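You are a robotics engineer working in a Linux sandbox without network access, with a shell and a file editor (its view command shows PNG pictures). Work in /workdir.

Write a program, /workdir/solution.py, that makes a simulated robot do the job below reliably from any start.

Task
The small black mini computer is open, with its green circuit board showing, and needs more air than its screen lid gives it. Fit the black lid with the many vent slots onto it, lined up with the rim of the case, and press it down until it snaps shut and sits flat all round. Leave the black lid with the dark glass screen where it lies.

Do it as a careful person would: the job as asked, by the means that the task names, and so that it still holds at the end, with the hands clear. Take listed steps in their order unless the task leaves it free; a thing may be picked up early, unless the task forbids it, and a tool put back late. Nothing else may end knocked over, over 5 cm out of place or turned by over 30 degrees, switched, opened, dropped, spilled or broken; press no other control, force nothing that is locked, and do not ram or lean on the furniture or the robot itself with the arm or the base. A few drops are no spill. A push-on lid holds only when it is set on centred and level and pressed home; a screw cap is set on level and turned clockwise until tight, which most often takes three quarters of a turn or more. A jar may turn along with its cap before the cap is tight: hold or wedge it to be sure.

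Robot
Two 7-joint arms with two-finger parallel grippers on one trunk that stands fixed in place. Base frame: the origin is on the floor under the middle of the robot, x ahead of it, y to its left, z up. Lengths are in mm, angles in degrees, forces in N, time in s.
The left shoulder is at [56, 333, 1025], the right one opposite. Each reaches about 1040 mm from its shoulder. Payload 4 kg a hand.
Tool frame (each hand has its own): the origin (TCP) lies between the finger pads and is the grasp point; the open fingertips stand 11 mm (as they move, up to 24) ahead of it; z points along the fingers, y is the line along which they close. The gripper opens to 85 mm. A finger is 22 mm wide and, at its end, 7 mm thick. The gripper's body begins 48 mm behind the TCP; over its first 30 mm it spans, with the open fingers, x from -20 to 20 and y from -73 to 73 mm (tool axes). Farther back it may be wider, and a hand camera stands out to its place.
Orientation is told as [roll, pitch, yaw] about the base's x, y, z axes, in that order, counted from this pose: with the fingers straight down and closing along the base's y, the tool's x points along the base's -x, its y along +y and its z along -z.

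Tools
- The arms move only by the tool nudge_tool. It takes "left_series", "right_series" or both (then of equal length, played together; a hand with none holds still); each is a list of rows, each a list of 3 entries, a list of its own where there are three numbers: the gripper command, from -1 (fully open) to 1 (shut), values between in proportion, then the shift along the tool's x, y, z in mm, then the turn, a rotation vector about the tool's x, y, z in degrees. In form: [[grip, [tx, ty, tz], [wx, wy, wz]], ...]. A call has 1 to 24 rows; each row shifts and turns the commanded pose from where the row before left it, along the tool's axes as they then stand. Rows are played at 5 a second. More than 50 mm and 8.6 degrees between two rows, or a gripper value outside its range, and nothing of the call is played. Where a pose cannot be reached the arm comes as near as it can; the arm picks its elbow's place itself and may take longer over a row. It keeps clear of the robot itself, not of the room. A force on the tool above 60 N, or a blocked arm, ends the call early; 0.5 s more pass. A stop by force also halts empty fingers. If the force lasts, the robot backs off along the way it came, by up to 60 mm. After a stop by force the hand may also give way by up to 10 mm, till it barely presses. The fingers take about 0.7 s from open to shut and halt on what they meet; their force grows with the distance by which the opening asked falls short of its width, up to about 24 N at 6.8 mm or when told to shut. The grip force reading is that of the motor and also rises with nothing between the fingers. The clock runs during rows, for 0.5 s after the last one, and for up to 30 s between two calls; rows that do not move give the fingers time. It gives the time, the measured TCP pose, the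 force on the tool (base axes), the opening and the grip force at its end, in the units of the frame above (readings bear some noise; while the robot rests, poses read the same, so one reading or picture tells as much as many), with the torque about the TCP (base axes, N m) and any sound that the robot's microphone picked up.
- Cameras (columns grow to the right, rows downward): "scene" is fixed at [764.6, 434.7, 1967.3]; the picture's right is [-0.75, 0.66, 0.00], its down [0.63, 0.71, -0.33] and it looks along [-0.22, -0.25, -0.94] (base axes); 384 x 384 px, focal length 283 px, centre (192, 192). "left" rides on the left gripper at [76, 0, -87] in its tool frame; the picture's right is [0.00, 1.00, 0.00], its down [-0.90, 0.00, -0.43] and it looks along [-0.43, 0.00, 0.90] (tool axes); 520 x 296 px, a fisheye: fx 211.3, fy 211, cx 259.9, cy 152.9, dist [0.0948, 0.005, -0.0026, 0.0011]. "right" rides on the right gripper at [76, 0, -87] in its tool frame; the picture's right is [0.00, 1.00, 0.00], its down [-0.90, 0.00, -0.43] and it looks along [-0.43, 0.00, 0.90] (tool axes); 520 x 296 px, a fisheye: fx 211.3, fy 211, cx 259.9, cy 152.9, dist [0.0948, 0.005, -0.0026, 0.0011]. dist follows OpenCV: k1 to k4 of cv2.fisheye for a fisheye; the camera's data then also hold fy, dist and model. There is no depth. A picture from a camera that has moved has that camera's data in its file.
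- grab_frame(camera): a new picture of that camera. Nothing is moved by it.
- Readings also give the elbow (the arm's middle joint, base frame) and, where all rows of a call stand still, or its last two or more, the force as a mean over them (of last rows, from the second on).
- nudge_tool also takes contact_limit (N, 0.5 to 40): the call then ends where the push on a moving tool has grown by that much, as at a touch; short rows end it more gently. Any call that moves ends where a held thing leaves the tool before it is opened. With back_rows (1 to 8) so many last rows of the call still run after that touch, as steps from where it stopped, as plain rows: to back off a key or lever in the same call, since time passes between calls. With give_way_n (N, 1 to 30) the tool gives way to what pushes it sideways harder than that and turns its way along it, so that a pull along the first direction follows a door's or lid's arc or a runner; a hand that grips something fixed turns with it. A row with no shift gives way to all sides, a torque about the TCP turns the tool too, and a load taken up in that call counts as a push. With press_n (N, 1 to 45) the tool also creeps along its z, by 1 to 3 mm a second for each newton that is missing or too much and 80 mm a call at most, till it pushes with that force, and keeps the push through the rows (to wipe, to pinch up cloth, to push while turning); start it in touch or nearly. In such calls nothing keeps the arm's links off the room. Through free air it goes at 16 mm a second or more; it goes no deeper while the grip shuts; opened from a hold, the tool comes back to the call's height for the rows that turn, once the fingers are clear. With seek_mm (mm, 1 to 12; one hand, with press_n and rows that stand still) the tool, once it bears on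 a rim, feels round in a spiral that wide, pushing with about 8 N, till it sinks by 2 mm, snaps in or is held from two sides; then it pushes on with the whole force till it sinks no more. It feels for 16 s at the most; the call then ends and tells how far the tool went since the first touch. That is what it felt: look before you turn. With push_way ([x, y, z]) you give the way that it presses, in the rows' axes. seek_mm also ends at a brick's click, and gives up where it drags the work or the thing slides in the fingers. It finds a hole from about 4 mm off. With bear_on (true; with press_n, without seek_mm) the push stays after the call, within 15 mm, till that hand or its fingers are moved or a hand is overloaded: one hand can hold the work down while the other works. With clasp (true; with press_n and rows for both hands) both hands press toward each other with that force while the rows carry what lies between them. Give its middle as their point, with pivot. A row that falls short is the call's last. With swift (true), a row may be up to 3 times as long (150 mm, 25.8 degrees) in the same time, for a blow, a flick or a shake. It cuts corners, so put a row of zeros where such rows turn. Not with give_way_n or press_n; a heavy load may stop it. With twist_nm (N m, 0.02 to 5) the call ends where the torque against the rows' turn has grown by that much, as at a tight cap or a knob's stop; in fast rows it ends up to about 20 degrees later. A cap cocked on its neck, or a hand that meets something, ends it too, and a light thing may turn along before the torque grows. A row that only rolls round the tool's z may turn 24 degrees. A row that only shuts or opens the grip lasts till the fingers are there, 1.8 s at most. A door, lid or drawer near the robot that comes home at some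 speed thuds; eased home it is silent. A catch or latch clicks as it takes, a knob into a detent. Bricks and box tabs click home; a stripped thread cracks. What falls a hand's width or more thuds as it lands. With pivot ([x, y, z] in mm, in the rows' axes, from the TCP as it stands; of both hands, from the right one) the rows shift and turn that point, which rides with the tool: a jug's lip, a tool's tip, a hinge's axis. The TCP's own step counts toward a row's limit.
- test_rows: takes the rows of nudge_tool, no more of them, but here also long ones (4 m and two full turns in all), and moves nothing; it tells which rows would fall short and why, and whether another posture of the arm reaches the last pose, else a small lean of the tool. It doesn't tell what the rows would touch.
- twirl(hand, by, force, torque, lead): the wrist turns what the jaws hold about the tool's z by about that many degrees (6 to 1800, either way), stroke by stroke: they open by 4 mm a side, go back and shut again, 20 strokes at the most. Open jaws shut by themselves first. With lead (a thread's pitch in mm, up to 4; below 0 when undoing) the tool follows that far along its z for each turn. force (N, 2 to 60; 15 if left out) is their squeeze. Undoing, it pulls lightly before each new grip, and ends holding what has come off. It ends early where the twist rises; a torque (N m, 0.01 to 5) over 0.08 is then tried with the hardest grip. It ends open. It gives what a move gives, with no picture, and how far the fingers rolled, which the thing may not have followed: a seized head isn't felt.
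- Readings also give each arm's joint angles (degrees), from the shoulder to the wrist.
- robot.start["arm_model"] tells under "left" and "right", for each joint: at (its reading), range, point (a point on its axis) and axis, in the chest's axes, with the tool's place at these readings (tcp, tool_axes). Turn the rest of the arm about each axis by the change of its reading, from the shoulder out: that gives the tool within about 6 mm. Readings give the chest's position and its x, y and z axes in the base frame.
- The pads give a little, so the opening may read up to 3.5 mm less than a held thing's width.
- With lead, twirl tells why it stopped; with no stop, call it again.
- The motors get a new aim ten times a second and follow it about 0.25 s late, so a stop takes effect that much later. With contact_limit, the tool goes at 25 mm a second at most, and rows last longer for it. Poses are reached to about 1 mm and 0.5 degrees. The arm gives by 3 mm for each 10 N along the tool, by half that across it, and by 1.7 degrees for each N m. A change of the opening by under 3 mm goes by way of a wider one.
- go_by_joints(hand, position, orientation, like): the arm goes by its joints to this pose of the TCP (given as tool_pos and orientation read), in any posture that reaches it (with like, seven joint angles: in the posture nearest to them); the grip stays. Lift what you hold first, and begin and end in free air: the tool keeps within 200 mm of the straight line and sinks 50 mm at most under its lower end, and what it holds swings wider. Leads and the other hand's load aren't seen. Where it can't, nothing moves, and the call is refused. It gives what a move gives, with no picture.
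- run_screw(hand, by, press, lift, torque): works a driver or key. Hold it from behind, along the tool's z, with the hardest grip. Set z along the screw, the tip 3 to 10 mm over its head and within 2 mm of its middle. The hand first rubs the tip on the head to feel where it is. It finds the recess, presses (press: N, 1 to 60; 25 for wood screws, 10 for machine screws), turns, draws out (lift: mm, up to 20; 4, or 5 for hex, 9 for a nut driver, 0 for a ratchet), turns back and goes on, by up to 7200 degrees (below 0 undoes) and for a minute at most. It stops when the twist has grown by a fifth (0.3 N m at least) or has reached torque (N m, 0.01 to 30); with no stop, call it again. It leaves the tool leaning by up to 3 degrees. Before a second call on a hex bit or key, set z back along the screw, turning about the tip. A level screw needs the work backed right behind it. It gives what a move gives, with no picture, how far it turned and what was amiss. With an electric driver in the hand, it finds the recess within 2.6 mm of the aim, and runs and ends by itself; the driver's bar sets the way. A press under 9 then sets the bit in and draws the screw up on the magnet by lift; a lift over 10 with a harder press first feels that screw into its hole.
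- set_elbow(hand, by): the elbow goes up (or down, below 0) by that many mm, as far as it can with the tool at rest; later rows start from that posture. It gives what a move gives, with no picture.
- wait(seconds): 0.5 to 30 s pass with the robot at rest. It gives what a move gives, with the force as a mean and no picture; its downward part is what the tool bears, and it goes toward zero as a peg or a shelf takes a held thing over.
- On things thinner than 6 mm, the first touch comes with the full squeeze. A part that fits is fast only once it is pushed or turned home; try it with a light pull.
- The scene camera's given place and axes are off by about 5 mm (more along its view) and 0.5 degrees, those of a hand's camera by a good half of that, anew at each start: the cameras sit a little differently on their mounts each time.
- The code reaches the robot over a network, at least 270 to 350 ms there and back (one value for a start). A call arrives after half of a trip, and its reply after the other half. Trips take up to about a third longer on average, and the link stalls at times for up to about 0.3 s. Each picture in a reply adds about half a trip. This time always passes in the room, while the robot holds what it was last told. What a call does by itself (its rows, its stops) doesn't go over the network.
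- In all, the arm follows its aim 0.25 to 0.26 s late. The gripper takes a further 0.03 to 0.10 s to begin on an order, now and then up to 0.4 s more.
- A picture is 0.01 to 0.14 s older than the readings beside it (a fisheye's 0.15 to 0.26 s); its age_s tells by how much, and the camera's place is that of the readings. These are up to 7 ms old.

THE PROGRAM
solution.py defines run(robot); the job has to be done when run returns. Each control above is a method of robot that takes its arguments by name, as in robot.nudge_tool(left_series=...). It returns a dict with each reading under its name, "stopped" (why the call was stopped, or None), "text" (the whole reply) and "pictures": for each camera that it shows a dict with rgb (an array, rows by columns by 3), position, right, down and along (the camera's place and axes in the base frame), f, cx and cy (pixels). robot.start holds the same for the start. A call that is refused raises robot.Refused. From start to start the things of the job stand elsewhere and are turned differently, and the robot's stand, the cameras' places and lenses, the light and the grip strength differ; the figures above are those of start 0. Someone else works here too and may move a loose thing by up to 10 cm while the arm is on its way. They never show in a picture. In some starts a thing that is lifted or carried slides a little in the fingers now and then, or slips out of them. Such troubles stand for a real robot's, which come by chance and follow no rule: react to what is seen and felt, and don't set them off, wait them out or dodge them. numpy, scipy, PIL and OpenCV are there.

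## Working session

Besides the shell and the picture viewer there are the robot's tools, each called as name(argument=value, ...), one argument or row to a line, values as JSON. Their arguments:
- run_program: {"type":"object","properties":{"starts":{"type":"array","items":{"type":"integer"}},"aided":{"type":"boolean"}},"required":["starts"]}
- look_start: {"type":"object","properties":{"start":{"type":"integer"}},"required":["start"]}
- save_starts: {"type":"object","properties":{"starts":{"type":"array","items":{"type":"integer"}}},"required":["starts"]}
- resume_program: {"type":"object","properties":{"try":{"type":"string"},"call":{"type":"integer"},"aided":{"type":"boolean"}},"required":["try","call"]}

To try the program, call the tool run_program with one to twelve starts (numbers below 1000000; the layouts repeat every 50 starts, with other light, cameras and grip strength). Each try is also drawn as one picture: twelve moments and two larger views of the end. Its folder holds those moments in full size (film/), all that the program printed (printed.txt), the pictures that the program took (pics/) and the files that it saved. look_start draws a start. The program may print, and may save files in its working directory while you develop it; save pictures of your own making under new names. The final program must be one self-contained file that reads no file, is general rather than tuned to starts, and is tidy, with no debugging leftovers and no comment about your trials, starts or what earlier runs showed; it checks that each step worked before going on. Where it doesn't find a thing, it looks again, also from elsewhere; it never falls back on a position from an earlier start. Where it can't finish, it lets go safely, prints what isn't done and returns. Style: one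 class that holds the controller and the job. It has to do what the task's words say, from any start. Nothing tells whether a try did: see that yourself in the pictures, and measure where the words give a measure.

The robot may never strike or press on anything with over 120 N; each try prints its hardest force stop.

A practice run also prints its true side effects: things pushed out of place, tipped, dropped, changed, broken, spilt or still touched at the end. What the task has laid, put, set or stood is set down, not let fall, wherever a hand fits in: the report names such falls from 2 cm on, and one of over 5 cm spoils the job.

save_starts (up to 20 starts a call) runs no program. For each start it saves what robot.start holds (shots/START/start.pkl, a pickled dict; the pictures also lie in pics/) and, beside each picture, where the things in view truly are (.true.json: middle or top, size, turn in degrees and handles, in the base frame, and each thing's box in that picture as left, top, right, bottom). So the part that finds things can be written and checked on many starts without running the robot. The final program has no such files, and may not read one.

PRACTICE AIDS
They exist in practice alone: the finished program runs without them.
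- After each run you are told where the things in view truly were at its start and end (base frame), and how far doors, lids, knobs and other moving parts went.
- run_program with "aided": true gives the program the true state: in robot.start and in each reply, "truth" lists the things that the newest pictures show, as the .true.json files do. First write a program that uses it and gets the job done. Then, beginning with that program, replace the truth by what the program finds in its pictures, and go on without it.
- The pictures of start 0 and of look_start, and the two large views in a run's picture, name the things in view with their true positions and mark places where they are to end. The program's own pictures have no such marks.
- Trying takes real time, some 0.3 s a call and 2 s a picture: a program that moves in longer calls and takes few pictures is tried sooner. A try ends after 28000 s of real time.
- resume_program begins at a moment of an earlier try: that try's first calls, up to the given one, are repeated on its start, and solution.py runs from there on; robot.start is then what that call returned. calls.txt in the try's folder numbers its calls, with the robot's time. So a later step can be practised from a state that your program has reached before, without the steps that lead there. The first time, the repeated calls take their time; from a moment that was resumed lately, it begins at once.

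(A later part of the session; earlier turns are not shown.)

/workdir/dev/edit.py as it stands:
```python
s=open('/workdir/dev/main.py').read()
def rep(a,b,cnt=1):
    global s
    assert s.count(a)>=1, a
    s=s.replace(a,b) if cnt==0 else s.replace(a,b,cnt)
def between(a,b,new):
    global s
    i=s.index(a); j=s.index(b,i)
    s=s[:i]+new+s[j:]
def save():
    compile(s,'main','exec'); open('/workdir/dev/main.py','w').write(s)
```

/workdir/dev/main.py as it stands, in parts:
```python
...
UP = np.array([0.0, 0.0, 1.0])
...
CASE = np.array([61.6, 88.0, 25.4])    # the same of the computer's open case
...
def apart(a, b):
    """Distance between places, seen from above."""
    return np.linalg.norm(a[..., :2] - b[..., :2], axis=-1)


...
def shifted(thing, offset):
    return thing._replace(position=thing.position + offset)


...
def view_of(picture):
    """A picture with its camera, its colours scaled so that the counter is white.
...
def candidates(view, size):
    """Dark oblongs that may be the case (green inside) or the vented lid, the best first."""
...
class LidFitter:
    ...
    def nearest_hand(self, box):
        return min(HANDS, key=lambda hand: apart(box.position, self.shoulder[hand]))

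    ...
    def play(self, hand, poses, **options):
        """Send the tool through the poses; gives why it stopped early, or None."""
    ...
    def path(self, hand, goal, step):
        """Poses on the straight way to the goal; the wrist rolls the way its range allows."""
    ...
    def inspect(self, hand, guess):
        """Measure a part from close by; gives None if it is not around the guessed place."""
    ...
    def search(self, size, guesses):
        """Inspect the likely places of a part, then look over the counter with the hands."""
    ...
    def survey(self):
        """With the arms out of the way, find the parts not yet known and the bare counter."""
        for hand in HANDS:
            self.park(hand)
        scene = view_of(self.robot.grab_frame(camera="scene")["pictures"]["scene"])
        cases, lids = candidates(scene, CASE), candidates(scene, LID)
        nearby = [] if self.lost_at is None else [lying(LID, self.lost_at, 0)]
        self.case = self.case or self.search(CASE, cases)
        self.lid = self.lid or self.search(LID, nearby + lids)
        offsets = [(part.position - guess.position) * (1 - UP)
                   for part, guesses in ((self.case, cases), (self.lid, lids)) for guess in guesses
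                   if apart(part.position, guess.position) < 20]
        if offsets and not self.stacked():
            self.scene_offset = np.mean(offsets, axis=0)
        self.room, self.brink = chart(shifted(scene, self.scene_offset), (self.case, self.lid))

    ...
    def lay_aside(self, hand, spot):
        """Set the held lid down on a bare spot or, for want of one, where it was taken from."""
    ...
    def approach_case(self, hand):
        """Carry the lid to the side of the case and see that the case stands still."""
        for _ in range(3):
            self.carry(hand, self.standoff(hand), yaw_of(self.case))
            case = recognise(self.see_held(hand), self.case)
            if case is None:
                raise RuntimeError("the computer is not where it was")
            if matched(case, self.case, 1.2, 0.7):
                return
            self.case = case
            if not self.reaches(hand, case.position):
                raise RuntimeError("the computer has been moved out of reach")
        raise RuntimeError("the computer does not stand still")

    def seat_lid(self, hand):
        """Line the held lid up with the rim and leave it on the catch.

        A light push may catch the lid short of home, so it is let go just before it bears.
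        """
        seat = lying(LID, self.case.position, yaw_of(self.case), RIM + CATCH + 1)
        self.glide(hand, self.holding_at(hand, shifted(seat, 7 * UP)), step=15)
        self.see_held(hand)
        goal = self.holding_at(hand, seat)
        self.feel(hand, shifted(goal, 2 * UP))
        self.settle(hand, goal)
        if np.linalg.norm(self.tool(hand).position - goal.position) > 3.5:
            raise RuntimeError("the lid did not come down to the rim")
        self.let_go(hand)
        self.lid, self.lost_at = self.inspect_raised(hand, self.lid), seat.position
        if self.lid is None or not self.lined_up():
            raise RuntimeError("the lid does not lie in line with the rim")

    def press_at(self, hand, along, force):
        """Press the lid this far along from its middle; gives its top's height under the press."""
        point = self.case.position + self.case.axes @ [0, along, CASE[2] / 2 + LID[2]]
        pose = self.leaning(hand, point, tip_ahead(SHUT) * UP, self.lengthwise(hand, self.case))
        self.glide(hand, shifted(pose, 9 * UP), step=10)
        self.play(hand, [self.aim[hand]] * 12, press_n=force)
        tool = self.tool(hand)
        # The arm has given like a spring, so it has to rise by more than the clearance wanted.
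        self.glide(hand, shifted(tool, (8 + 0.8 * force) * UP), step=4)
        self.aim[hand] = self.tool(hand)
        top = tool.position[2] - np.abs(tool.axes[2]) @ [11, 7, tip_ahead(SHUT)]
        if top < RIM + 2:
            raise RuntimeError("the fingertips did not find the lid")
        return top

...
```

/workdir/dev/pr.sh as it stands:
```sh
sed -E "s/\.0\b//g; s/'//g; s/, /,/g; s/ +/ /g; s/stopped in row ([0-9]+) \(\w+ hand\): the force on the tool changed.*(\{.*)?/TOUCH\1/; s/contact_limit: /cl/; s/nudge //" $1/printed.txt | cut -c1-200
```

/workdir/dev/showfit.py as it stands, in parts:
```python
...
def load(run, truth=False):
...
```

```bash
cd /workdir; for r in runs/022* runs/025*; do echo -n "${r#runs/} "; bash dev/pr.sh $r | awk '/^PRESS_LID/{s=1} s&&/#/{print} /press_at ->/&&s{print; exit}' | sed -n '2,3p;5p' | cut -d' ' -f3- | paste -sd' ' | cut -c1-200; done
```

```text
022_start50 268.1 l [723.6,332.2,961.3] [0.3,0,-94.9] F[0.4,-0.1,0.5] gap 0  271.4 l {press_n: 22} [723.7,331.8,953.9] [1.1,0.1,-94.9] F[-6.2,0.7,22.1] gap 0 {heard: snap}  -> 930.31
022_start54 211.2 r [500.1,97.9,962.4] [0,0.1,-104.1] F[0.3,-0.4,-0.3] gap 0  214.5 r {press_n: 22} [500,98.8,953.9] [0.5,0.6,-104.2] F[-3.5,-3.1,23.5] gap 0 {heard: snap}  -> 930.29
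022_start57 237.8 l [692.7,446.3,962.6] [0.2,-0.1,-145.4] F[-0.7,0.5,0.4] gap 0.1  241 l {press_n: 22} [693.5,446.2,953.8] [0.6,0.7,-145.4] F[-2.7,-0.9,21.8] gap 0.1 {heard: snap}  -> 930.16
022_start58 271.8 l [737.9,381.4,961.4] [0.1,0.2,-131.5] F[0.4,-0.1,0.3] gap 0  275 l {press_n: 22} [738,381.6,953.9] [0.8,0.8,-131.5] F[-4.1,0.1,22.7] gap 0 {heard: snap}  -> 930.21
022_start61 631.4 l [603.2,408,961.5] [-0.2,-0.1,-102.6] F[0,-0.1,0.6] gap 0  634.6 l {press_n: 22} [603.5,408.3,954] [0.6,0.1,-102.6] F[-4.1,-1.7,22.6] gap 0 {heard: snap}  -> 930.47
022_start62 194.1 l [680.3,293.7,963.1] [-0.3,-0.2,152.3] F[-0.2,-0.2,-0.2] gap 0  197.3 l {press_n: 22} [680.6,293.4,953.8] [-0.4,0.4,152.3] F[-3.9,-0.8,21] gap 0 {heard: snap}  -> 930.24
022_start63 162.2 r [598.2,42.8,964.1] [0,-0.2,-114.2] F[-0.6,0.5,0.7] gap 0  165.5 r {press_n: 22} [598.7,43.4,953.8] [0.4,0.5,-114.2] F[-3.6,-2.2,21.2] gap 0 {heard: snap}  -> 930.22
022_start64 283.1 l [608.1,182.4,963.5] [-0.1,-0.1,120.8] F[0.6,-0.8,-0.3] gap 0.1  286.4 l {press_n: 22} [608.3,182.2,953.9] [-0.6,0.2,120.3] F[-5,3.3,22.1] gap 0.1 {heard: snap}  -> 930.35
022_start65 1487.8 l [729.9,356.6,962.3] [0,0,-88] F[-0.3,1,-0.3] gap 0  1491 l {press_n: 22} [730.3,356.1,953.8] [0.8,0,-87.9] F[-4.4,0.6,22.3] gap 0 {heard: snap}  -> 930.26
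022_start66 288.6 l [679.4,405.3,964.3] [0,-0.1,158.9] F[-0.4,0.5,0] gap 0.2  291.8 l {press_n: 22} [680.1,405.7,953.8] [-0.6,0.6,159] F[-3.4,0.2,21.7] gap 0.2 {heard: snap}  -> 930.17
022_start67 218.9 l [655.7,496.9,960.5] [0.1,-0.2,-111.1] F[0.1,-0.8,0] gap 0.1  222.2 l {press_n: 22} [655.8,497.4,954] [0.6,0.1,-111.1] F[-5.2,-0.5,21.7] gap 0.1 {heard: snap}  -> 930.47
022_start68 367.6 l [694.4,340.4,963.5] [-0.1,0.1,146.1] F[-0.2,0.9,-0.1] gap 0.1  370.9 l {press_n: 22} [695,339.7,953.8] [-0.6,0.6,146.1] F[-4.8,0.5,22] gap 0.1 {heard: snap}  -> 930.17
025_start102 761.3 l [653.2,172.4,962.3] [-0.1,-0.2,156.1] F[-0.2,-0.7,-0.2] gap 0.2  764.6 l {press_n: 22} [653.2,172.2,953.9] [-0.2,0.5,156.1] F[-4.8,0.5,23.1] gap 0.2 {heard: snap}  -> 930.34
025_start103 375.3 l [737.6,379.5,963.3] [0,0.1,149.7] F[-0.2,1.1,0.6] gap 0  378.6 l {press_n: 22} [737.9,379.3,955] [-0.6,0.7,149.7] F[-3.7,0.3,21.9] gap 0 {heard: snap}  -> 931.36
025_start106 184.3 r [593.1,11.6,964] [0,0,173.2] F[0,0,-0.4] gap 0  187.6 r {press_n: 22} [593.5,12,953.9] [-0.4,0.6,173.2] F[-2.4,-2.9,21.5] gap 0 {heard: snap}  -> 930.3
025_start109 234.9 l [612.3,103.9,964.5] [0,0.2,-116] F[0.2,-0.1,0.6] gap 0  238.2 l {press_n: 22} [612.8,103.9,953.8] [0.6,0.2,-116] F[-5.9,2.1,20.9] gap 0 {heard: snap}  -> 930.25
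025_start110 246 l [742,337.7,963.6] [-0.3,0.1,112.5] F[0.5,-0.4,-1] gap 0  249.2 l {press_n: 22} [742,337.7,953.8] [-1.2,0.4,112.6] F[-4.8,-0.2,20.5] gap 0 {heard: snap}  -> 930.14
025_start21 258.3 l [661.7,18.8,963.1] [0.2,-0.1,-179] F[0.6,0.5,0.8] gap 0.1  261.6 l {press_n: 22} [661.8,19.2,953.9] [0.6,0.6,-179] F[-3.7,3.2,22] gap 0.1 {heard: snap}  -> 930.27
025_start23 213.8 l [657.7,72.7,964.5] [0.3,-0.1,-133.5] F[0.3,-0.5,-0.8] gap 0  217.1 l {press_n: 22} [658,72.5,954] [1.1,0.3,-133.5] F[-2.7,2.8,22.2] gap 0 {heard: snap}  -> 930.37
025_start24 196.4 l [693.8,314,965.6] [0.2,0,-96.5] F[-0.2,0.1,-0.5] gap 0  199.7 l {press_n: 22} [694.3,314.7,953.8] [1.1,0.1,-96.5] F[-3.5,1.1,22.1] gap 0 {heard: snap}  -> 930.21
025_start25 296.5 l [653.2,348.6,962.1] [-0.1,0.1,131.1] F[-0.8,-0.5,-0.5] gap 0.2  299.7 l {press_n: 22} [653.2,348.7,953.9] [-0.6,0.3,131.2] F[-6.2,0.7,21.7] gap 0.2 {heard: snap}  -> 930.33
025_start27 143.1 r [693.6,-86.7,963.2] [0,0,-90.5] F[0.2,-0.5,0.9] gap 0.1  146.3 r {press_n: 22} [693.9,-86.2,955.1] [0.9,0.3,-90.5] F[-4.2,-1.5,21.5] gap 0.1 {heard: snap}  -> 931.5
```

```bash
cd /workdir; bash dev/pr.sh runs/025_start27 | sed -n '98,128p' | grep -v "fit\|vents" | cut -c1-120; cat > solution.py <<'E'
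def run(robot):
    def show(n, L): print(n, L['right_tool_pos'][2], L['right_wrist_force'][2], L.get('heard') or '', end=' | '); return L
    row = lambda z, g=1: [g, [0, 0, z], [0, 0, 0]]
    show('near', robot.nudge_tool(right_series=[row(1)] * 5 + [row(0)]))
    for k in range(20):
        L = show('', robot.nudge_tool(right_series=[row(0.5)] * 2 + [row(0)] * 2))
        if L.get('heard'): break
    show('press', robot.nudge_tool(right_series=[row(0)] * 10, press_n=22))
    print(' ' * 600)
E
```

```text
SEAT_LID right
 #49 107.2 r [692.1,-84.4,955.5] [0.1,-0.3,-90.6] F[0.5,0,-1.2] gap 60.5 
SEE_HELD right
 #50 pic right TRUE b [693,-86,913] 179 t0 [900,925] TRUE v [692,-85,939] -1 t0 [936,942]
 held [-0.8,-0.01,17.93] [0.1 0.1 0. ]
 #51 109.8 r {cl4} [693.1,-85.2,951.3] [0.1,-0.3,-90.6] F[-0.3,0.1,-0.1] gap 60.5 
 #52 111 r [692.9,-85.3,953.5] [0.1,-0.3,-90.6] F[-0.4,0.1,0.5] gap 60.5 
 #53 113 r {cl4} [692.7,-84.1,948.6] [0.1,-0.3,-90.6] F[0.2,1,-0.7] gap 60.5 
 #54 114.2 r [693.2,-85.1,953.1] [0.1,-0.3,-90.6] F[0.1,-0.9,-0.5] gap 60.5 
 #55 116.3 r {cl4} [693.1,-85.3,948.3] [0.1,-0.3,-90.6] F[-0.1,0.1,0.4] gap 60.5 
 #56 117.7 r [693.2,-85.3,948.5] [0.1,-0.3,-90.6] F[-0.8,-0.6,0.2] gap 74.3 
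 #57 119 r [693.3,-85.4,958.5] [0.1,-0.3,-90.6] F[-0.2,-0.2,0.3] gap 74.3 
INSPECT_RAISED right L[693.1 -86.2 930.4] yaw -0.6 tilt 0.2
 #58 122.5 r [682,-86.5,987.7] [-0.5,1.1,179.6] F[0.1,0.2,-0.6] gap 85 
 #59 pic right TRUE b [693,-86,913] 179 t0 [900,925] TRUE v [693,-86,929] -1 t0 [927,932]
 #60 126.5 r [692.1,-131.8,987.7] [0,0.1,-90.4] F[0.4,0.3,0.6] gap 85 
 #61 pic right TRUE b [693,-86,913] 179 t0 [900,925] TRUE v [693,-86,929] -1 t0 [927,932]
 inspect_raised -> L[692.8 -86.2 929.9] yaw -0.5 tilt 1.2
PRESS_LID right
 #62 140.9 r [692,-131.6,987.6] [0,0.1,-90.4] F[-0.3,-0.1,0.9] gap 0.1 
PRESS_AT right 0 22
 #63 143.1 r [693.6,-86.7,963.2] [0,0,-90.5] F[0.2,-0.5,0.9] gap 0.1 
 #64 146.3 r {press_n: 22} [693.9,-86.2,955.1] [0.9,0.3,-90.5] F[-4.2,-1.5,21.5] gap 0.1 {heard: snap} 
 #65 148.7 r [694.5,-86.1,962.3] [0,-0.1,-90.5] F[0.3,-0.2,0] gap 0.1 
 press_at -> 931.5
```

resume_program(
  try="025_start27",
  call=63,
  aided=true,
)

```text
start 27: the program ran to its end; ended at 171 s after 16 calls; force stops 0; side effects: vent lid is still touched; picture: runs/026_start27/film.png
truly, at the start (base frame, mm): black mini computer middle [729.0, -86.0, 913.0], turned 179.0 degrees; perforated lid middle [655.0, 37.0, 907.0], turned 3.0 degrees; wide window lid middle [658.0, 46.0, 902.0], turned 179.0 degrees; ribbed camera lid middle [722.0, 38.0, 912.0], turned 2.0 degrees; blue computer board middle [730.0, 149.0, 909.0], turned -2.0 degrees; camera box middle [722.0, 38.0, 907.0], turned 2.0 degrees; green controller board middle [761.0, 51.0, 902.0], turned 2.0 degrees; antenna middle [772.0, 145.0, 902.0], turned -12.0 degrees; wireless dongle middle [790.0, 159.0, 904.0], turned 1.0 degrees; usb microphone middle [812.0, 155.0, 903.0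], turned 2.0 degrees; mini keyboard middle [830.0, 47.0, 906.0], turned 88.0 degrees
truly, at the end (base frame, mm): black mini computer middle [694.0, -86.0, 913.0], turned 179.0 degrees; vented lid middle [694.0, -86.0, 928.0], turned -1.0 degrees; search key middle [792.0, -7.0, 913.0], slid to -0.0 (shut 0.0, open 1.0); ribbed camera lid middle [722.0, 38.0, 912.0], turned 2.0 degrees; perforated lid middle [655.0, 37.0, 907.0], turned 3.0 degrees; camera box middle [722.0, 38.0, 907.0], turned 2.0 degrees; mail key middle [800.0, -7.0, 913.0], slid to -0.0 (shut 0.0, open 1.0); desktop key middle [792.0, 5.0, 913.0], slid to -0.0 (shut 0.0, open 1.0); softer key middle [808.0, -7.0, 913.0], slid to -0.0 (shut 0.0, open 1.0); web key middle [800.0, 5.0, 913.0], slid to -0.0 (shut 0.0, open 1.0); wide window lid middle [658.0, 46.0, 902.0], turned 179.0 degrees; help key middle [793.0, 16.0, 913.0], slid to -0.0 (shut 0.0, open 1.0); last track key middle [816.0, -8.0, 913.0], slid to -0.0 (shut 0.0, open 1.0); mute key middle [808.0, 4.0, 913.0], slid to -0.0 (shut 0.0, open 1.0); music key middle [801.0, 16.0, 913.0], slid to -0.0 (shut 0.0, open 1.0); play key middle [816.0, 4.0, 913.0], slid to -0.0 (shut 0.0, open 1.0)
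truly, parts that move: second left unit drawer slides from 0 (shut) to 475 (open) mm: 0 at the start, 0 to 0 on the way, 0 at the end; search key slides from 0 (shut) to 1 (open) mm: -0 at the start, -0 to -0 on the way, -0 at the end; mail key slides from 0 (shut) to 1 (open) mm: -0 at the start, -0 to -0 on the way, -0 at the end; desktop key slides from 0 (shut) to 1 (open) mm: -0 at the start, -0 to -0 on the way, -0 at the end; softer key slides from 0 (shut) to 1 (open) mm: -0 at the start, -0 to -0 on the way, -0 at the end; web key slides from 0 (shut) to 1 (open) mm: -0 at the start, -0 to -0 on the way, -0 at the end; help key slides from 0 (shut) to 1 (open) mm: -0 at the start, -0 to -0 on the way, -0 at the end; last track key slides from 0 (shut) to 1 (open) mm: -0 at the start, -0 to -0 on the way, -0 at the end
near 957.8 -0.3  |  957.8 -0.6  |  956.2 0.6  |  955.7 1.0  |  955.5 2.5  |  955.4 5.0  |  955.4 6.6  |  955.4 6.1  |  955.4 7.1  |  955.3 8.8  |  955.3 9.4  |  955.2 11.8  |  955.2 11.7  |  954.9 12.0  |  954.1 12.9 snap | press 953.9 21.3  |
```

```bash
cd /workdir/dev; cat > /tmp/e.py <<'E'
import sys; sys.path.insert(0,'/workdir/dev')
from edit import *
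rep('''        self.play(hand, [self.aim[hand]] * 12, press_n=force)
''','''        self.play(hand, self.path(hand, shifted(pose, -2.5 * UP), 0.5))
        self.play(hand, [self.aim[hand]] * 10, press_n=force)
''')
rep('''        """Press the lid this far along from its middle; gives its top's height under the press."""
''','''        """Ease onto the lid this far along from its middle and press; gives its top's height."""
''')
rep("A light push may catch the lid short of home, so it is let go just before it bears.", "A tap may catch the lid short of home, so it is let go just before it bears.")
save()
E
python3 /tmp/e.py; cd ..; cat dev/main.py dev/debug.py > solution.py; cat > dev/brief.sh <<'E'
for r in "$@"; do echo -n "${r#runs/}: "; bash /workdir/dev/pr.sh $r | awk '/^Setback/{sub(/Setback: (the )?/,""); printf "%s; ", substr($0,1,22)} /heard/{if(!/press_n/){s=$0; sub(/.*heard/,"heard",s); printf "[%s] ", substr(s,1,14)}} /press_at ->/{printf "%s ", $3} /^(Not done|Traceback|The hands)/{printf "%s", $0} /^The vented/{printf "OK"} END{print ""}'; done
E
bash dev/pr.sh runs/025_start102 | sed -n '135,165p' | cut -c1-150
```

```text
 #85 183.4 l [645.3,-12.8,924] [0.2,0.2,90.2] F[0.2,0.8,0.2] gap 74.7 
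 #86 185.4 l {cl4} [645.6,-12.2,919.8] [0.2,0.1,90.2] F[-0.3,-0.2,1] gap 74.7 
 #87 187.1 l [645.6,-12.2,920.1] [0.2,0.2,90.2] F[-0.3,-0.3,1] gap 60.8 
SEE_HELD left
 #88 pic left TRUE b [640,186,913] -110 t0 [900,925] TRUE v [645,-12,903] 0 t0 [900,905]
 fit16 x1 L[645.7 -12.1 902.3] yaw -179.9 tilt 0.3 share 1.22 
 fit17 x1 L[645.7 -12.1 902.3] yaw -179.9 tilt 0.3 share 1.22 
 held [-0.17,-0.21,17.75] [-0.5 0. -0.1]
 #89 189.8 l [645.6,-12.2,955.2] [0.2,0.1,90.1] F[0.9,-0.3,0] gap 60.8 
APPROACH_CASE left
CARRY left [656. 174.6 912.7] 70.65906174917727
 #90 193 l [657.4,173.7,956.4] [0.1,0.5,160.8] F[0.2,0.5,-0.4] gap 60.8 
SEE_HELD left
 #91 pic left TRUE b [640,186,913] -110 t0 [900,925] TRUE v [658,174,939] 71 t0 [936,942]
 fit18 x1 L[657.4 174.3 939. ] yaw -109.5 tilt 1.1 share 1.18 
 fit19 x1 L[657.4 174.3 939. ] yaw -109.5 tilt 1.1 share 1.18 
 held [-0.38,-0.59,17.35] [-1.6 0. -0.3]
 fit20 x1 C[665.9 97.7 912.7] yaw 71.7 tilt 0 share 0.06 
Setback: the computer is not where it was.
LAY_ASIDE left [668. 214.]
CARRY left [668. 214.] 70.7948918597447
 #92 196.2 l [669.9,214.1,955.8] [0.1,1.4,161] F[0.1,-0.3,1] gap 60.8 
SET_DOWN left
 #93 198.2 l {cl4} [668.6,214.4,946.3] [0.2,1.4,161.1] F[-0.5,-0.6,0.4] gap 60.8 TOUCH6
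 #94 199.7 l [669,213.3,946.4] [0.2,1.4,161.1] F[0.9,0.4,0.4] gap 75 
 #95 201 l [668,213.2,955.6] [0.2,1.4,161] F[0.9,-0.1,0.1] gap 75 
 #96 202.2 l [668.1,213.4,964.7] [0.2,1.4,161] F[-0.1,-0.3,0.6] gap 75 
SURVEY
 #97 205.5 l [350.6,429.6,1099.5] [0.2,0,179.9] F[-0.5,-0.4,-0.5] gap 75 
 #98 207.6 go_by l [350,429,1100.3] [0.2,-0.1,-179.7] F[0.3,0.2,-0.6] gap 75 
 #99 pic scene TRUE b [640,186,913] -110 t0 [900,925] TRUE v [671,229,916] 65 t27 [900,932]
```

```bash
cd /workdir/dev; cat > /tmp/e.py <<'E'
import sys; sys.path.insert(0,'/workdir/dev')
from edit import *
rep('''            if case is None:
                raise RuntimeError("the computer is not where it was")
''','''            if case is None:
                self.lay_aside(hand, None)
                raise RuntimeError("the computer is not where it was")
''')
rep('''        self.case = self.case or self.search(CASE, cases)
''','''        if self.case is None:
            self.case = self.search(CASE, cases)
        elif cases and all(apart(guess.position, self.case.position) > 25 for guess in cases):
            self.case = self.inspect(self.nearest_hand(cases[0]), cases[0]) or self.case
''')
save()
E
python3 /tmp/e.py; cd ..; cat dev/main.py dev/debug.py > solution.py; cat > /tmp/c.py <<'E'
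import sys,glob,json,re; sys.path.insert(0,'/workdir/dev')
from main import *
import collections; cnt=collections.Counter()
for run in sorted(glob.glob('/workdir/runs/02[25]*')):
    log=open(run+'/printed.txt').read()
    tr=[np.array(eval(m)) if m else None for m in re.findall(r"pic scene(?: TRUE b (\[[^\]]*\]))?",log)]
    ps=sorted(glob.glob(run+'/pics/*_scene.png'),key=lambda f:int(f.split('/')[-1].split('_')[0]))[1:]
    for p,t in zip(ps,tr):
        if t is None: continue
        pic=json.load(open(p[:-3]+'json')); pic['rgb']=cv2.imread(p)[...,::-1]
        d=[round(apart(c.position,t)) for c in candidates(view_of(pic),CASE)]
        cnt['none' if not d else 'near' if min(d)<=25 else 'far']+=1
        if d and (min(d)>18 or len(d)>1): print(p[14:],d)
print(cnt)
E
python3 /tmp/c.py | tail -20
```

```text
022_start65/pics/204_scene.png [29]
022_start65/pics/237_scene.png [19]
022_start65/pics/265_scene.png [21, 47]
022_start65/pics/443_scene.png [20]
022_start65/pics/465_scene.png [20]
025_start21/pics/075_scene.png [19]
Counter({'near': 106, 'none': 9, 'far': 1})
```

run_program(
  starts=[102,70,71,72,73,74,75,76,77,78,79,113],
  aided=true,
)

```text
start 102: the program ran to its end; ended at 277 s after 119 calls; force stops 0; side effects: none; picture: runs/027_start102/film.png
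truly, at the start (base frame, mm): black mini computer middle [666.0, 97.0, 913.0], turned -109.0 degrees
truly, at the end (base frame, mm): black mini computer middle [668.0, 96.0, 913.0], turned -109.0 degrees
truly, parts that move: top left unit drawer slides from 0 (shut) to 475 (open) mm: 0 at the start, 0 to 0 on the way, 0 at the end; keyboard power switch slides from 0 (shut) to 4 (open) mm: -0 at the start, -0 to -0 on the way, -0 at the end; help key slides from 0 (shut) to 1 (open) mm: -0 at the start, -0 to -0 on the way, -0 at the end; ok key slides from 0 (shut) to 1 (open) mm: -0 at the start, -0 to -0 on the way, -0 at the end; desktop key slides from 0 (shut) to 1 (open) mm: -0 at the start, -0 to -0 on the way, -0 at the end; music key slides from 0 (shut) to 1 (open) mm: -0 at the start, -0 to -0 on the way, -0 at the end; search key slides from 0 (shut) to 1 (open) mm: -0 at the start, -0 to -0 on the way, -0 at the end; end key slides from 0 (shut) to 1 (open) mm: -0 at the start, -0 to -0 on the way, -0 at the end

start 70: the program ran to its end; ended at 222 s after 98 calls; force stops 0; side effects: none; picture: runs/027_start70/film.png
truly, at the start (base frame, mm): black mini computer middle [620.0, 236.0, 913.0], turned 41.0 degrees; vented lid middle [730.0, -200.0, 902.0], turned 0.0 degrees; perforated lid middle [655.0, 87.0, 907.0], turned 3.0 degrees; wide window lid middle [658.0, 96.0, 902.0], turned 179.0 degrees; ribbed camera lid middle [722.0, 88.0, 912.0], turned 2.0 degrees
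truly, at the end (base frame, mm): black mini computer middle [621.0, 235.0, 913.0], turned 41.0 degrees; vented lid middle [621.0, 235.0, 928.0], turned 40.0 degrees
truly, parts that move: keyboard power switch slides from 0 (shut) to 4 (open) mm: -0 at the start, -0 to -0 on the way, -0 at the end; right click key slides from 0 (shut) to 1 (open) mm: -0 at the start, -0 to -0 on the way, -0 at the end; ok key slides from 0 (shut) to 1 (open) mm: -0 at the start, -0 to -0 on the way, -0 at the end; end key slides from 0 (shut) to 1 (open) mm: -0 at the start, -0 to -0 on the way, -0 at the end; left click key slides from 0 (shut) to 1 (open) mm: -0 at the start, -0 to -0 on the way, -0 at the end; help key slides from 0 (shut) to 1 (open) mm: -0 at the start, -0 to -0 on the way, -0 at the end; delete key slides from 0 (shut) to 1 (open) mm: -0 at the start, -0 to -0 on the way, -0 at the end; card adapter lock slider slides from 0 (shut) to 3 (open) mm: 0 at the start, 0 to 0 on the way, 0 at the end

start 71: the program ran to its end; ended at 371 s after 151 calls; force stops 0; side effects: none; picture: runs/027_start71/film.png
truly, at the start (base frame, mm): black mini computer middle [759.0, 20.0, 913.0], turned -88.0 degrees; perforated lid middle [705.0, 137.0, 907.0], turned 3.0 degrees; wide window lid middle [708.0, 146.0, 902.0], turned 179.0 degrees; ribbed camera lid middle [772.0, 138.0, 912.0], turned 2.0 degrees; camera box middle [772.0, 138.0, 907.0], turned 2.0 degrees; blue computer board middle [780.0, 249.0, 909.0], turned -2.0 degrees; green controller board middle [811.0, 151.0, 902.0], turned 2.0 degrees; antenna middle [822.0, 245.0, 902.0], turned -12.0 degrees
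truly, at the end (base frame, mm): black mini computer middle [748.0, 17.0, 913.0], turned -89.0 degrees
truly, parts that move: top left unit drawer slides from 0 (shut) to 475 (open) mm: 0 at the start, 0 to 0 on the way, 0 at the end; search key slides from 0 (shut) to 1 (open) mm: -0 at the start, -0 to -0 on the way, -0 at the end; desktop key slides from 0 (shut) to 1 (open) mm: -0 at the start, -0 to -0 on the way, -0 at the end; mail key slides from 0 (shut) to 1 (open) mm: -0 at the start, -0 to -0 on the way, -0 at the end; help key slides from 0 (shut) to 1 (open) mm: -0 at the start, -0 to -0 on the way, -0 at the end; web key slides from 0 (shut) to 1 (open) mm: -0 at the start, -0 to -0 on the way, -0 at the end; softer key slides from 0 (shut) to 1 (open) mm: -0 at the start, -0 to -0 on the way, -0 at the end; music key slides from 0 (shut) to 1 (open) mm: -0 at the start, -0 to -0 on the way, -0 at the end

start 72: the program ran to its end; ended at 589 s after 267 calls; force stops 0; side effects: none; picture: runs/027_start72/film.png
truly, at the start (base frame, mm): black mini computer middle [685.0, 235.0, 913.0], turned -24.0 degrees
truly, at the end (base frame, mm): black mini computer middle [657.0, 314.0, 913.0], turned -22.0 degrees; vented lid middle [657.0, 314.0, 928.0], turned 158.0 degrees
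truly, parts that move: keyboard power switch slides from 0 (shut) to 4 (open) mm: -0 at the start, -0 to -0 on the way, -0 at the end; right click key slides from 0 (shut) to 1 (open) mm: -0 at the start, -0 to -0 on the way, -0 at the end; delete key slides from 0 (shut) to 1 (open) mm: -0 at the start, -0 to -0 on the way, -0 at the end; ok key slides from 0 (shut) to 1 (open) mm: -0 at the start, -0 to -0 on the way, -0 at the end; end key slides from 0 (shut) to 1 (open) mm: -0 at the start, -0 to -0 on the way, -0 at the end; left click key slides from 0 (shut) to 1 (open) mm: -0 at the start, -0 to -0 on the way, -0 at the end; f ten key slides from 0 (shut) to 1 (open) mm: -0 at the start, -0 to -0 on the way, -0 at the end; backspace key slides from 0 (shut) to 1 (open) mm: -0 at the start, -0 to -0 on the way, -0 at the end

start 73: the program ran to its end; ended at 296 s after 122 calls; force stops 0; side effects: none; picture: runs/027_start73/film.png
truly, at the start (base frame, mm): black mini computer middle [658.0, 73.0, 913.0], turned 137.0 degrees; perforated lid middle [755.0, 87.0, 907.0], turned 3.0 degrees; wide window lid middle [758.0, 96.0, 902.0], turned 179.0 degrees
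truly, at the end (base frame, mm): black mini computer middle [661.0, 71.0, 913.0], turned 137.0 degrees; crumb middle [636.0, 326.0, 901.0], turned 20.0 degrees
truly, parts that move: left click key slides from 0 (shut) to 1 (open) mm: -0 at the start, -0 to -0 on the way, -0 at the end; right click key slides from 0 (shut) to 1 (open) mm: -0 at the start, -0 to -0 on the way, -0 at the end; top left unit drawer slides from 0 (shut) to 475 (open) mm: 0 at the start, 0 to 0 on the way, 0 at the end; keyboard power switch slides from 0 (shut) to 4 (open) mm: -0 at the start, -0 to -0 on the way, -0 at the end; help key slides from 0 (shut) to 1 (open) mm: -0 at the start, -0 to -0 on the way, -0 at the end; desktop key slides from 0 (shut) to 1 (open) mm: -0 at the start, -0 to -0 on the way, -0 at the end; ok key slides from 0 (shut) to 1 (open) mm: -0 at the start, -0 to -0 on the way, -0 at the end; search key slides from 0 (shut) to 1 (open) mm: -0 at the start, -0 to -0 on the way, -0 at the end

start 74: the program ran to its end; ended at 302 s after 117 calls; force stops 0; side effects: none; picture: runs/027_start74/film.png
truly, at the start (base frame, mm): black mini computer middle [694.0, 313.0, 913.0], turned -7.0 degrees; perforated lid middle [655.0, 87.0, 907.0], turned 3.0 degrees
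truly, at the end (base frame, mm): black mini computer middle [697.0, 313.0, 913.0], turned -7.0 degrees; vented lid middle [697.0, 313.0, 929.0], turned 174.0 degrees
truly, parts that move: right click key slides from 0 (shut) to 1 (open) mm: -0 at the start, -0 to -0 on the way, -0 at the end; delete key slides from 0 (shut) to 1 (open) mm: -0 at the start, -0 to -0 on the way, -0 at the end; backspace key slides from 0 (shut) to 1 (open) mm: -0 at the start, -0 to -0 on the way, -0 at the end; top left unit drawer slides from 0 (shut) to 475 (open) mm: 0 at the start, 0 to 0 on the way, 0 at the end; semicolon key slides from 0 (shut) to 1 (open) mm: -0 at the start, -0 to -0 on the way, -0 at the end; p key slides from 0 (shut) to 1 (open) mm: -0 at the start, -0 to -0 on the way, -0 at the end; search key slides from 0 (shut) to 1 (open) mm: -0 at the start, -0 to -0 on the way, -0 at the end; mail key slides from 0 (shut) to 1 (open) mm: -0 at the start, -0 to -0 on the way, -0 at the end

start 75: the program ran to its end; ended at 442 s after 174 calls; force stops 0; side effects: none; picture: runs/027_start75/film.png
truly, at the start (base frame, mm): black mini computer middle [654.0, 347.0, 913.0], turned -139.0 degrees; vented lid middle [780.0, -200.0, 902.0], turned 0.0 degrees; perforated lid middle [705.0, 87.0, 907.0], turned 3.0 degrees; wide window lid middle [708.0, 96.0, 902.0], turned 179.0 degrees
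truly, at the end (base frame, mm): black mini computer middle [655.0, 347.0, 913.0], turned -139.0 degrees; vented lid middle [655.0, 347.0, 928.0], turned 42.0 degrees
truly, parts that move: keyboard power switch slides from 0 (shut) to 4 (open) mm: -0 at the start, -0 to -0 on the way, -0 at the end; end key slides from 0 (shut) to 1 (open) mm: -0 at the start, -0 to -0 on the way, -0 at the end; reset button slides from 0 (shut) to 0 (open) mm: -0 at the start, -0 to -0 on the way, -0 at the end; card adapter lock slider slides from 0 (shut) to 3 (open) mm: 0 at the start, 0 to 0 on the way, 0 at the end; top left unit drawer slides from 0 (shut) to 475 (open) mm: 0 at the start, 0 to 0 on the way, 0 at the end; second left unit drawer slides from 0 (shut) to 475 (open) mm: 0 at the start, 0 to 0 on the way, 0 at the end; search key slides from 0 (shut) to 1 (open) mm: -0 at the start, -0 to -0 on the way, -0 at the end; mail key slides from 0 (shut) to 1 (open) mm: -0 at the start, -0 to -0 on the way, -0 at the end

start 76: the program ran to its end; ended at 485 s after 202 calls; force stops 0; side effects: none; picture: runs/027_start76/film.png
truly, at the start (base frame, mm): black mini computer middle [655.0, 256.0, 913.0], turned -51.0 degrees
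truly, at the end (base frame, mm): black mini computer middle [658.0, 257.0, 913.0], turned -51.0 degrees; crumb middle [586.0, 376.0, 901.0], turned 20.0 degrees; vented lid middle [658.0, 255.0, 928.0], turned 129.0 degrees
truly, parts that move: keyboard power switch slides from 0 (shut) to 4 (open) mm: -0 at the start, -0 to -0 on the way, -0 at the end; right click key slides from 0 (shut) to 1 (open) mm: -0 at the start, -0 to -0 on the way, -0 at the end; ok key slides from 0 (shut) to 1 (open) mm: -0 at the start, -0 to -0 on the way, -0 at the end; end key slides from 0 (shut) to 1 (open) mm: -0 at the start, -0 to -0 on the way, -0 at the end; left click key slides from 0 (shut) to 1 (open) mm: -0 at the start, -0 to -0 on the way, -0 at the end; delete key slides from 0 (shut) to 1 (open) mm: -0 at the start, -0 to -0 on the way, -0 at the end; help key slides from 0 (shut) to 1 (open) mm: -0 at the start, -0 to -0 on the way, -0 at the end; desktop key slides from 0 (shut) to 1 (open) mm: -0 at the start, -0 to -0 on the way, -0 at the end

start 77: the program ran to its end; ended at 367 s after 128 calls; force stops 0; side effects: none; picture: runs/027_start77/film.png
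truly, at the start (base frame, mm): black mini computer middle [729.0, -86.0, 913.0], turned 179.0 degrees; perforated lid middle [655.0, 37.0, 907.0], turned 3.0 degrees; wide window lid middle [658.0, 46.0, 902.0], turned 179.0 degrees; ribbed camera lid middle [722.0, 38.0, 912.0], turned 2.0 degrees; blue computer board middle [730.0, 149.0, 909.0], turned -2.0 degrees; camera box middle [722.0, 38.0, 907.0], turned 2.0 degrees; green controller board middle [761.0, 51.0, 902.0], turned 2.0 degrees; antenna middle [772.0, 145.0, 902.0], turned -12.0 degrees; wireless dongle middle [790.0, 159.0, 904.0], turned 1.0 degrees; usb microphone middle [812.0, 155.0, 903.0], turned 2.0 degrees; mini keyboard middle [830.0, 47.0, 906.0], turned 88.0 degrees
truly, at the end (base frame, mm): black mini computer middle [716.0, -86.0, 913.0], turned 180.0 degrees
truly, parts that move: search key slides from 0 (shut) to 1 (open) mm: -0 at the start, -0 to -0 on the way, -0 at the end; mail key slides from 0 (shut) to 1 (open) mm: -0 at the start, -0 to -0 on the way, -0 at the end; desktop key slides from 0 (shut) to 1 (open) mm: -0 at the start, -0 to -0 on the way, -0 at the end; softer key slides from 0 (shut) to 1 (open) mm: -0 at the start, -0 to -0 on the way, -0 at the end; web key slides from 0 (shut) to 1 (open) mm: -0 at the start, -0 to -0 on the way, -0 at the end; help key slides from 0 (shut) to 1 (open) mm: -0 at the start, -0 to -0 on the way, -0 at the end; last track key slides from 0 (shut) to 1 (open) mm: -0 at the start, -0 to -0 on the way, -0 at the end; mute key slides from 0 (shut) to 1 (open) mm: -0 at the start, -0 to -0 on the way, -0 at the end

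start 78: the program ran to its end; ended at 357 s after 157 calls; force stops 0; side effects: none; picture: runs/027_start78/film.png
truly, at the start (base frame, mm): black mini computer middle [575.0, 181.0, 913.0], turned 157.0 degrees; perforated lid middle [705.0, 37.0, 907.0], turned 3.0 degrees; wide window lid middle [708.0, 46.0, 902.0], turned 179.0 degrees; vented lid middle [780.0, -250.0, 902.0], turned 0.0 degrees; blue computer board middle [780.0, 149.0, 909.0], turned -2.0 degrees
truly, at the end (base frame, mm): black mini computer middle [601.0, 120.0, 913.0], turned 157.0 degrees; crumb middle [586.0, 276.0, 901.0], turned 20.0 degrees; vented lid middle [601.0, 120.0, 928.0], turned 156.0 degrees
truly, parts that move: keyboard power switch slides from 0 (shut) to 4 (open) mm: -0 at the start, -0 to -0 on the way, -0 at the end; right click key slides from 0 (shut) to 1 (open) mm: -0 at the start, -0 to -0 on the way, -0 at the end; delete key slides from 0 (shut) to 1 (open) mm: -0 at the start, -0 to -0 on the way, -0 at the end; f ten key slides from 0 (shut) to 1 (open) mm: -0 at the start, -0 to -0 on the way, -0 at the end; backspace key slides from 0 (shut) to 1 (open) mm: -0 at the start, -0 to -0 on the way, -0 at the end; ok key slides from 0 (shut) to 1 (open) mm: -0 at the start, -0 to -0 on the way, -0 at the end; help key slides from 0 (shut) to 1 (open) mm: -0 at the start, -0 to -0 on the way, -0 at the end; desktop key slides from 0 (shut) to 1 (open) mm: -0 at the start, -0 to -0 on the way, -0 at the end

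start 79: the program ran to its end; ended at 282 s after 127 calls; force stops 0; side effects: none; picture: runs/027_start79/film.png
truly, at the start (base frame, mm): black mini computer middle [613.0, 226.0, 913.0], turned -128.0 degrees; perforated lid middle [705.0, 87.0, 907.0], turned 3.0 degrees; wide window lid middle [708.0, 96.0, 902.0], turned 179.0 degrees; ribbed camera lid middle [772.0, 88.0, 912.0], turned 2.0 degrees; blue computer board middle [780.0, 199.0, 909.0], turned -2.0 degrees; camera box middle [772.0, 88.0, 907.0], turned 2.0 degrees
truly, at the end (base frame, mm): black mini computer middle [675.0, 218.0, 913.0], turned -132.0 degrees; vented lid middle [675.0, 218.0, 928.0], turned 48.0 degrees
truly, parts that move: right click key slides from 0 (shut) to 1 (open) mm: -0 at the start, -0 to -0 on the way, -0 at the end; left click key slides from 0 (shut) to 1 (open) mm: -0 at the start, -0 to -0 on the way, -0 at the end; keyboard power switch slides from 0 (shut) to 4 (open) mm: -0 at the start, -0 to -0 on the way, -0 at the end; ok key slides from 0 (shut) to 1 (open) mm: -0 at the start, -0 to -0 on the way, -0 at the end; help key slides from 0 (shut) to 1 (open) mm: -0 at the start, -0 to -0 on the way, -0 at the end; end key slides from 0 (shut) to 1 (open) mm: -0 at the start, -0 to -0 on the way, -0 at the end; delete key slides from 0 (shut) to 1 (open) mm: -0 at the start, -0 to -0 on the way, -0 at the end; card adapter lock slider slides from 0 (shut) to 3 (open) mm: 0 at the start, 0 to 0 on the way, 0 at the end

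start 113: the program ran to its end; ended at 332 s after 155 calls; force stops 0; side effects: none; picture: runs/027_start113/film.png
truly, at the start (base frame, mm): black mini computer middle [599.0, 42.0, 913.0], turned -24.0 degrees; perforated lid middle [705.0, 87.0, 907.0], turned 3.0 degrees; wide window lid middle [708.0, 96.0, 902.0], turned 179.0 degrees; ribbed camera lid middle [772.0, 88.0, 912.0], turned 2.0 degrees; camera box middle [772.0, 88.0, 907.0], turned 2.0 degrees; blue computer board middle [780.0, 199.0, 909.0], turned -2.0 degrees; vented lid middle [780.0, -200.0, 902.0], turned 0.0 degrees; green controller board middle [811.0, 101.0, 902.0], turned 2.0 degrees
truly, at the end (base frame, mm): black mini computer middle [600.0, 43.0, 913.0], turned -24.0 degrees
truly, parts that move: top left unit drawer slides from 0 (shut) to 475 (open) mm: 0 at the start, 0 to 0 on the way, 0 at the end; desktop key slides from 0 (shut) to 1 (open) mm: -0 at the start, -0 to -0 on the way, -0 at the end; help key slides from 0 (shut) to 1 (open) mm: -0 at the start, -0 to -0 on the way, -0 at the end; keyboard power switch slides from 0 (shut) to 4 (open) mm: -0 at the start, -0 to -0 on the way, -0 at the end; ok key slides from 0 (shut) to 1 (open) mm: -0 at the start, -0 to -0 on the way, -0 at the end; up key slides from 0 (shut) to 1 (open) mm: -0 at the start, -0 to -0 on the way, -0 at the end; end key slides from 0 (shut) to 1 (open) mm: -0 at the start, -0 to -0 on the way, -0 at the end; left click key slides from 0 (shut) to 1 (open) mm: -0 at the start, -0 to -0 on the way, -0 at the end
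```

```bash
cd /workdir; cp dev/main.py dev/main_v8.py; bash dev/brief.sh runs/027*
```

```text
027_start102: 930.23 930.23 930.46 OK
027_start113: lid slipped out of the; lid slipped out of the; lid slipped out of the; 929.99 930.38 930.39 OK
027_start70: 930.07 930.43 930.44 OK
027_start71: 930.14 930.13 930.32 OK
027_start72: lid slipped out of the; lid slipped out of the; lid slipped out of the; lid slipped out of the; 930.21 930.24 930.15 OK
027_start73: [heard: snap} ] 931.51 931.62 931.65 931.39 931.38 OK
027_start74: lid slipped out of the; [heard: snap} ] 931.54 931.68 931.68 931.54 931.51 OK
027_start75: lid slipped out of the; lid slipped out of the; lid slipped out of the; 930.25 930.31 930.28 OK
027_start76: lid does not lie in li; lid does not lie in li; [heard: snap} ] 930.1 930.01 930.16 OK
027_start77: lid slipped out of the; 930.5 930.17 930.31 OK
027_start78: lid slipped out of the; 930.35 930.26 930.49 OK
027_start79: 930.18 930.55 930.22 OK
```

```bash
cd /workdir; for s in 73 74 76; do bash dev/pr.sh runs/027_start$s | grep -B4 -A2 heard | grep '#' | cut -c1-120; echo; done; bash dev/pr.sh runs/027_start76 | awk '/^SEAT_LID/{s=1} s&&/cl4/{z=$0} s&&/gap 7/&&z{print z; print; z=""} s&&/pic/{p=$0} s&&/inspect_raised ->/{print p; print; s=0} /^CARRY/{print}' | cut -c1-120
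```

```text
 #99 222.6 l [626.9,40.1,992.4] [0.1,0.1,-132.7] F[0.2,0,0.4] gap 0.2 
 #100 224.8 l [659.1,73.6,965] [0.1,0,-132.7] F[-0.6,0.2,0.6] gap 0.2 
 #101 230.5 l [658.6,72.9,955.5] [0.2,0.1,-132.7] F[-0.4,0.6,3] gap 0.2 {heard: snap} 
 #102 233.4 l {press_n: 22} [658.8,72.8,955.1] [0.8,0.3,-132.7] F[-5.6,2.5,22.2] gap 0.2 
 #103 235.9 l [657.5,71.8,963.5] [0,0.2,-132.7] F[0.1,0.4,0] gap 0.2 

 #94 230.9 l [689,267.3,989] [0.1,0,-96.3] F[-0.1,-0.4,0.7] gap 0 
 #95 233.1 l [694.1,312.7,962.3] [0.1,0,-96.3] F[0.2,0.7,-0.2] gap 0 
 #96 238.7 l [693.8,312.6,955.5] [0.4,0,-96.4] F[-0.3,-0.9,5.3] gap 0 {heard: snap} 
 #97 241.5 l {press_n: 22} [694,312.7,955.1] [1,0,-96.4] F[-3.8,-0.8,22] gap 0 
 #98 243.9 l [694.6,313,964.3] [0,0,-96.4] F[-1.1,-0.1,-0.7] gap 0 

 #188 440.8 l [655.7,256,963.8] [0.1,-0.1,-141.2] F[0.7,1.3,-0.5] gap 0 
 #189 446.5 l [656.9,254.9,954.2] [0.3,0.1,-141.2] F[-0.8,-0.2,5.5] gap 0 
 #190 449.4 l {press_n: 22} [657.1,254.8,953.7] [0.7,0.4,-141.2] F[-3.3,1.3,22.2] gap 0 
 #191 451.9 l [655.8,255.8,963.6] [0,0.1,-141.2] F[-0.2,0.3,-0.7] gap 0 {heard: snap} 

CARRY right [642. 20.] 180.2706438358676
CARRY left [612.3 221.4 912.7] 129.06464778046342
 #94 204.4 l {cl4} [654.1,257.4,949.1] [-0.1,-0.2,-141] F[-0.2,0,-0.8] gap 60.8 
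 #95 205.9 l [654.2,257.4,949.4] [-0.1,-0.2,-141] F[0.2,-1,0.9] gap 74.8 
 #100 pic left TRUE b [657,256,913] -51 t0 [900,925] TRUE v [654,257,928] 129 t0 [925,930]
 inspect_raised -> L[653.4 257.7 926.6] yaw 129.1 tilt 1.6
CARRY left [612.3 221.4 912.7] 129.06464778046342
 #136 309.7 l {cl4} [655.8,257.9,950.7] [0,-0.3,-140.9] F[0.1,0.2,-0.6] gap 61.2 
 #137 311.2 l [655.7,257.4,950.9] [-0.2,0,-140.9] F[-1.2,0.1,0.3] gap 73.8 
 #142 pic left TRUE b [657,256,913] -51 t0 [900,925] TRUE v [655,258,929] 129 t0 [927,932]
 inspect_raised -> L[655.6 258.3 929.7] yaw 129.3 tilt 0.7
CARRY left [612.3 221.4 912.7] 129.06464778046342
CARRY left [613.6 220.7 912.7] 128.82079255684664
 #180 414.2 l {cl4} [658.6,255.8,947.4] [0.1,-0.4,-140.9] F[0.8,-1.1,-0.1] gap 60.6 
 #181 415.7 l [658.6,255.8,947.2] [0.1,-0.4,-140.9] F[-0.6,-0.1,0.4] gap 74.1 
 #186 pic left TRUE b [657,257,913] -51 t0 [900,925] TRUE v [657,255,929] 129 t0 [927,932]
 inspect_raised -> L[657.4 255.5 928.8] yaw 129.1 tilt 1.6
```

```bash
cd /workdir; bash dev/pr.sh runs/027_start76 | grep -n " C\[\|held\|pic.*TRUE" | awk '{k=$0; if(/TRUE b/){sub(/.*TRUE b/,"b",k); sub(/TRUE v.*/,"",k); if(k!=l)print k; l=k} else print}' | grep -v INSPECT | cut -c1-125
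```

```text
b [655,256,913] -51 t0 [900,925]
8: fit0 x1 C[656. 256.7 912.7] yaw 129.1 tilt 0 share 1.00 
15: fit1 x4 C[655. 255.9 912.7] yaw 129.1 tilt 0 share 0.93 mount [0.14,1.12,-2.03,-0.11,0.19,0.01]
17: inspect -> C[655. 255.9 912.7] yaw 129.1 tilt 0
b [655,256,913] -51 t0 [900,925] 
b [655,256,913] -51 t0 [900,925]
b [655,256,913] -51 t0 [900,925] 
91: held [-1.11,0.03,16.48] [-0.1 0. 0. ]
b [655,256,913] -51 t0 [900,925]
b [655,256,913] -51 t0 [900,925] 
109: fit12 x1 C[655.1 256. 912.7] yaw 129.2 tilt 0 share 1.00 
112: fit13 x2 C[655. 256. 912.7] yaw 129.1 tilt 0 share 1.00 
114: inspect -> C[655. 256. 912.7] yaw 129.1 tilt 0
133: held [-0.37,-0.04,17.97] [ 0.3 -0. 0. ]
143: held [-0.55,-0.04,18.32] [ 0.1 -0. 0.1]
144: fit20 x1 C[654.8 256. 912.7] yaw 129.1 tilt 0 share 1.00 
151: held [-0.68,-0.04,18.4] [ 0.2 -0. 0.1]
b [657,256,913] -51 t0 [900,925] 
216: held [-0.23,0.22,18.93] [ 0.2 -0. -0.1]
225: held [-0.92,0.01,19.6] [-0. -0.1 -0.1]
226: fit40 x1 C[656. 255.3 912.7] yaw 128.7 tilt 0 share 1.00 
233: held [-1.08,0.01,19.77] [ 0.1 -0.1 -0.1]
298: held [0.17,0.34,16.45] [ 0.4 -0. 0. ]
307: held [-1.21,-0.04,17.55] [ 0.4 -0. 0. ]
308: fit60 x1 C[656.4 255.2 912.7] yaw 128.8 tilt 0 share 1.00 
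315: held [-1.58,-0.05,17.85] [ 0.5 -0. 0. ]
316: fit63 x1 C[656. 255.5 912.7] yaw 128.9 tilt 0 share 1.00 
323: held [-1.56,-0.04,17.91] [ 0.5 -0. -0. ]
b [657,257,913] -51 t0 [900,925] 
```

```bash
cd /workdir; cat > solution.py <<'E'
def run(robot):
    def show(n, L): print(n, L['left_tool_pos'][2], L['left_wrist_force'][2], L.get('heard') or '', end=' | '); return L.get('heard')
    row = lambda z, g=0.39: [g, [0, 0, z], [0, 0, 0]]
    robot.nudge_tool(left_series=[row(0)] * 2)
    for k in range(14):
        if show('feel', robot.nudge_tool(left_series=[row(1)] * 16, contact_limit=4)): break
        if show('', robot.nudge_tool(left_series=[row(0)] * 2)): break
        if show('up', robot.nudge_tool(left_series=[row(-2)] * 2)): break
    show('press', robot.nudge_tool(left_series=[row(0)] * 10, press_n=22))
    print(' ' * 600)
E
```

```text
(no output)
```

resume_program(
  try="011_start9",
  call=88,
  aided=true,
)

```text
start 9: the program ran to its end; ended at 196 s after 5 calls; force stops 0; side effects: vent lid is still touched; picture: runs/028_start9/film.png
truly, at the start (base frame, mm): black mini computer middle [613.0, 103.0, 913.0], turned 154.0 degrees; perforated lid middle [705.0, 37.0, 907.0], turned 3.0 degrees; wide window lid middle [708.0, 46.0, 902.0], turned 179.0 degrees; ribbed camera lid middle [772.0, 38.0, 912.0], turned 2.0 degrees; blue computer board middle [780.0, 149.0, 909.0], turned -2.0 degrees; camera box middle [772.0, 38.0, 907.0], turned 2.0 degrees; vented lid middle [780.0, -250.0, 902.0], turned 0.0 degrees; green controller board middle [811.0, 51.0, 902.0], turned 2.0 degrees; antenna middle [822.0, 145.0, 902.0], turned -12.0 degrees
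truly, at the end (base frame, mm): black mini computer middle [612.0, 103.0, 913.0], turned 154.0 degrees; vented lid middle [611.0, 103.0, 929.0], turned 154.0 degrees; perforated lid middle [705.0, 37.0, 907.0], turned 3.0 degrees; wide window lid middle [708.0, 46.0, 902.0], turned 179.0 degrees; ribbed camera lid middle [772.0, 38.0, 912.0], turned 2.0 degrees; camera box middle [772.0, 38.0, 907.0], turned 2.0 degrees; crumb middle [586.0, 276.0, 901.0], turned 20.0 degrees; blue computer board middle [780.0, 149.0, 909.0], turned -2.0 degrees; antenna lead middle [791.0, 105.0, 902.0]; green controller board middle [811.0, 51.0, 902.0], turned 2.0 degrees; antenna middle [822.0, 145.0, 902.0], turned -12.0 degrees; keyboard power switch middle [835.0, 73.0, 906.0], slid to -0.0 (shut 0.0, open 4.0); wireless dongle middle [840.0, 159.0, 904.0], turned 1.0 degrees; help key middle [843.0, 16.0, 913.0], slid to -0.0 (shut 0.0, open 1.0); ok key middle [852.0, 41.0, 913.0], slid to -0.0 (shut 0.0, open 1.0); desktop key middle [842.0, 5.0, 913.0], slid to -0.0 (shut 0.0, open 1.0)
truly, parts that move: keyboard power switch slides from 0 (shut) to 4 (open) mm: -0 at the start, -0 to -0 on the way, -0 at the end; help key slides from 0 (shut) to 1 (open) mm: -0 at the start, -0 to -0 on the way, -0 at the end; ok key slides from 0 (shut) to 1 (open) mm: -0 at the start, -0 to -0 on the way, -0 at the end; desktop key slides from 0 (shut) to 1 (open) mm: -0 at the start, -0 to -0 on the way, -0 at the end
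feel 955.4 1.1  |  955.5 0.6  | up 959.4 0.6 snap | press 955.0 21.5  |
```

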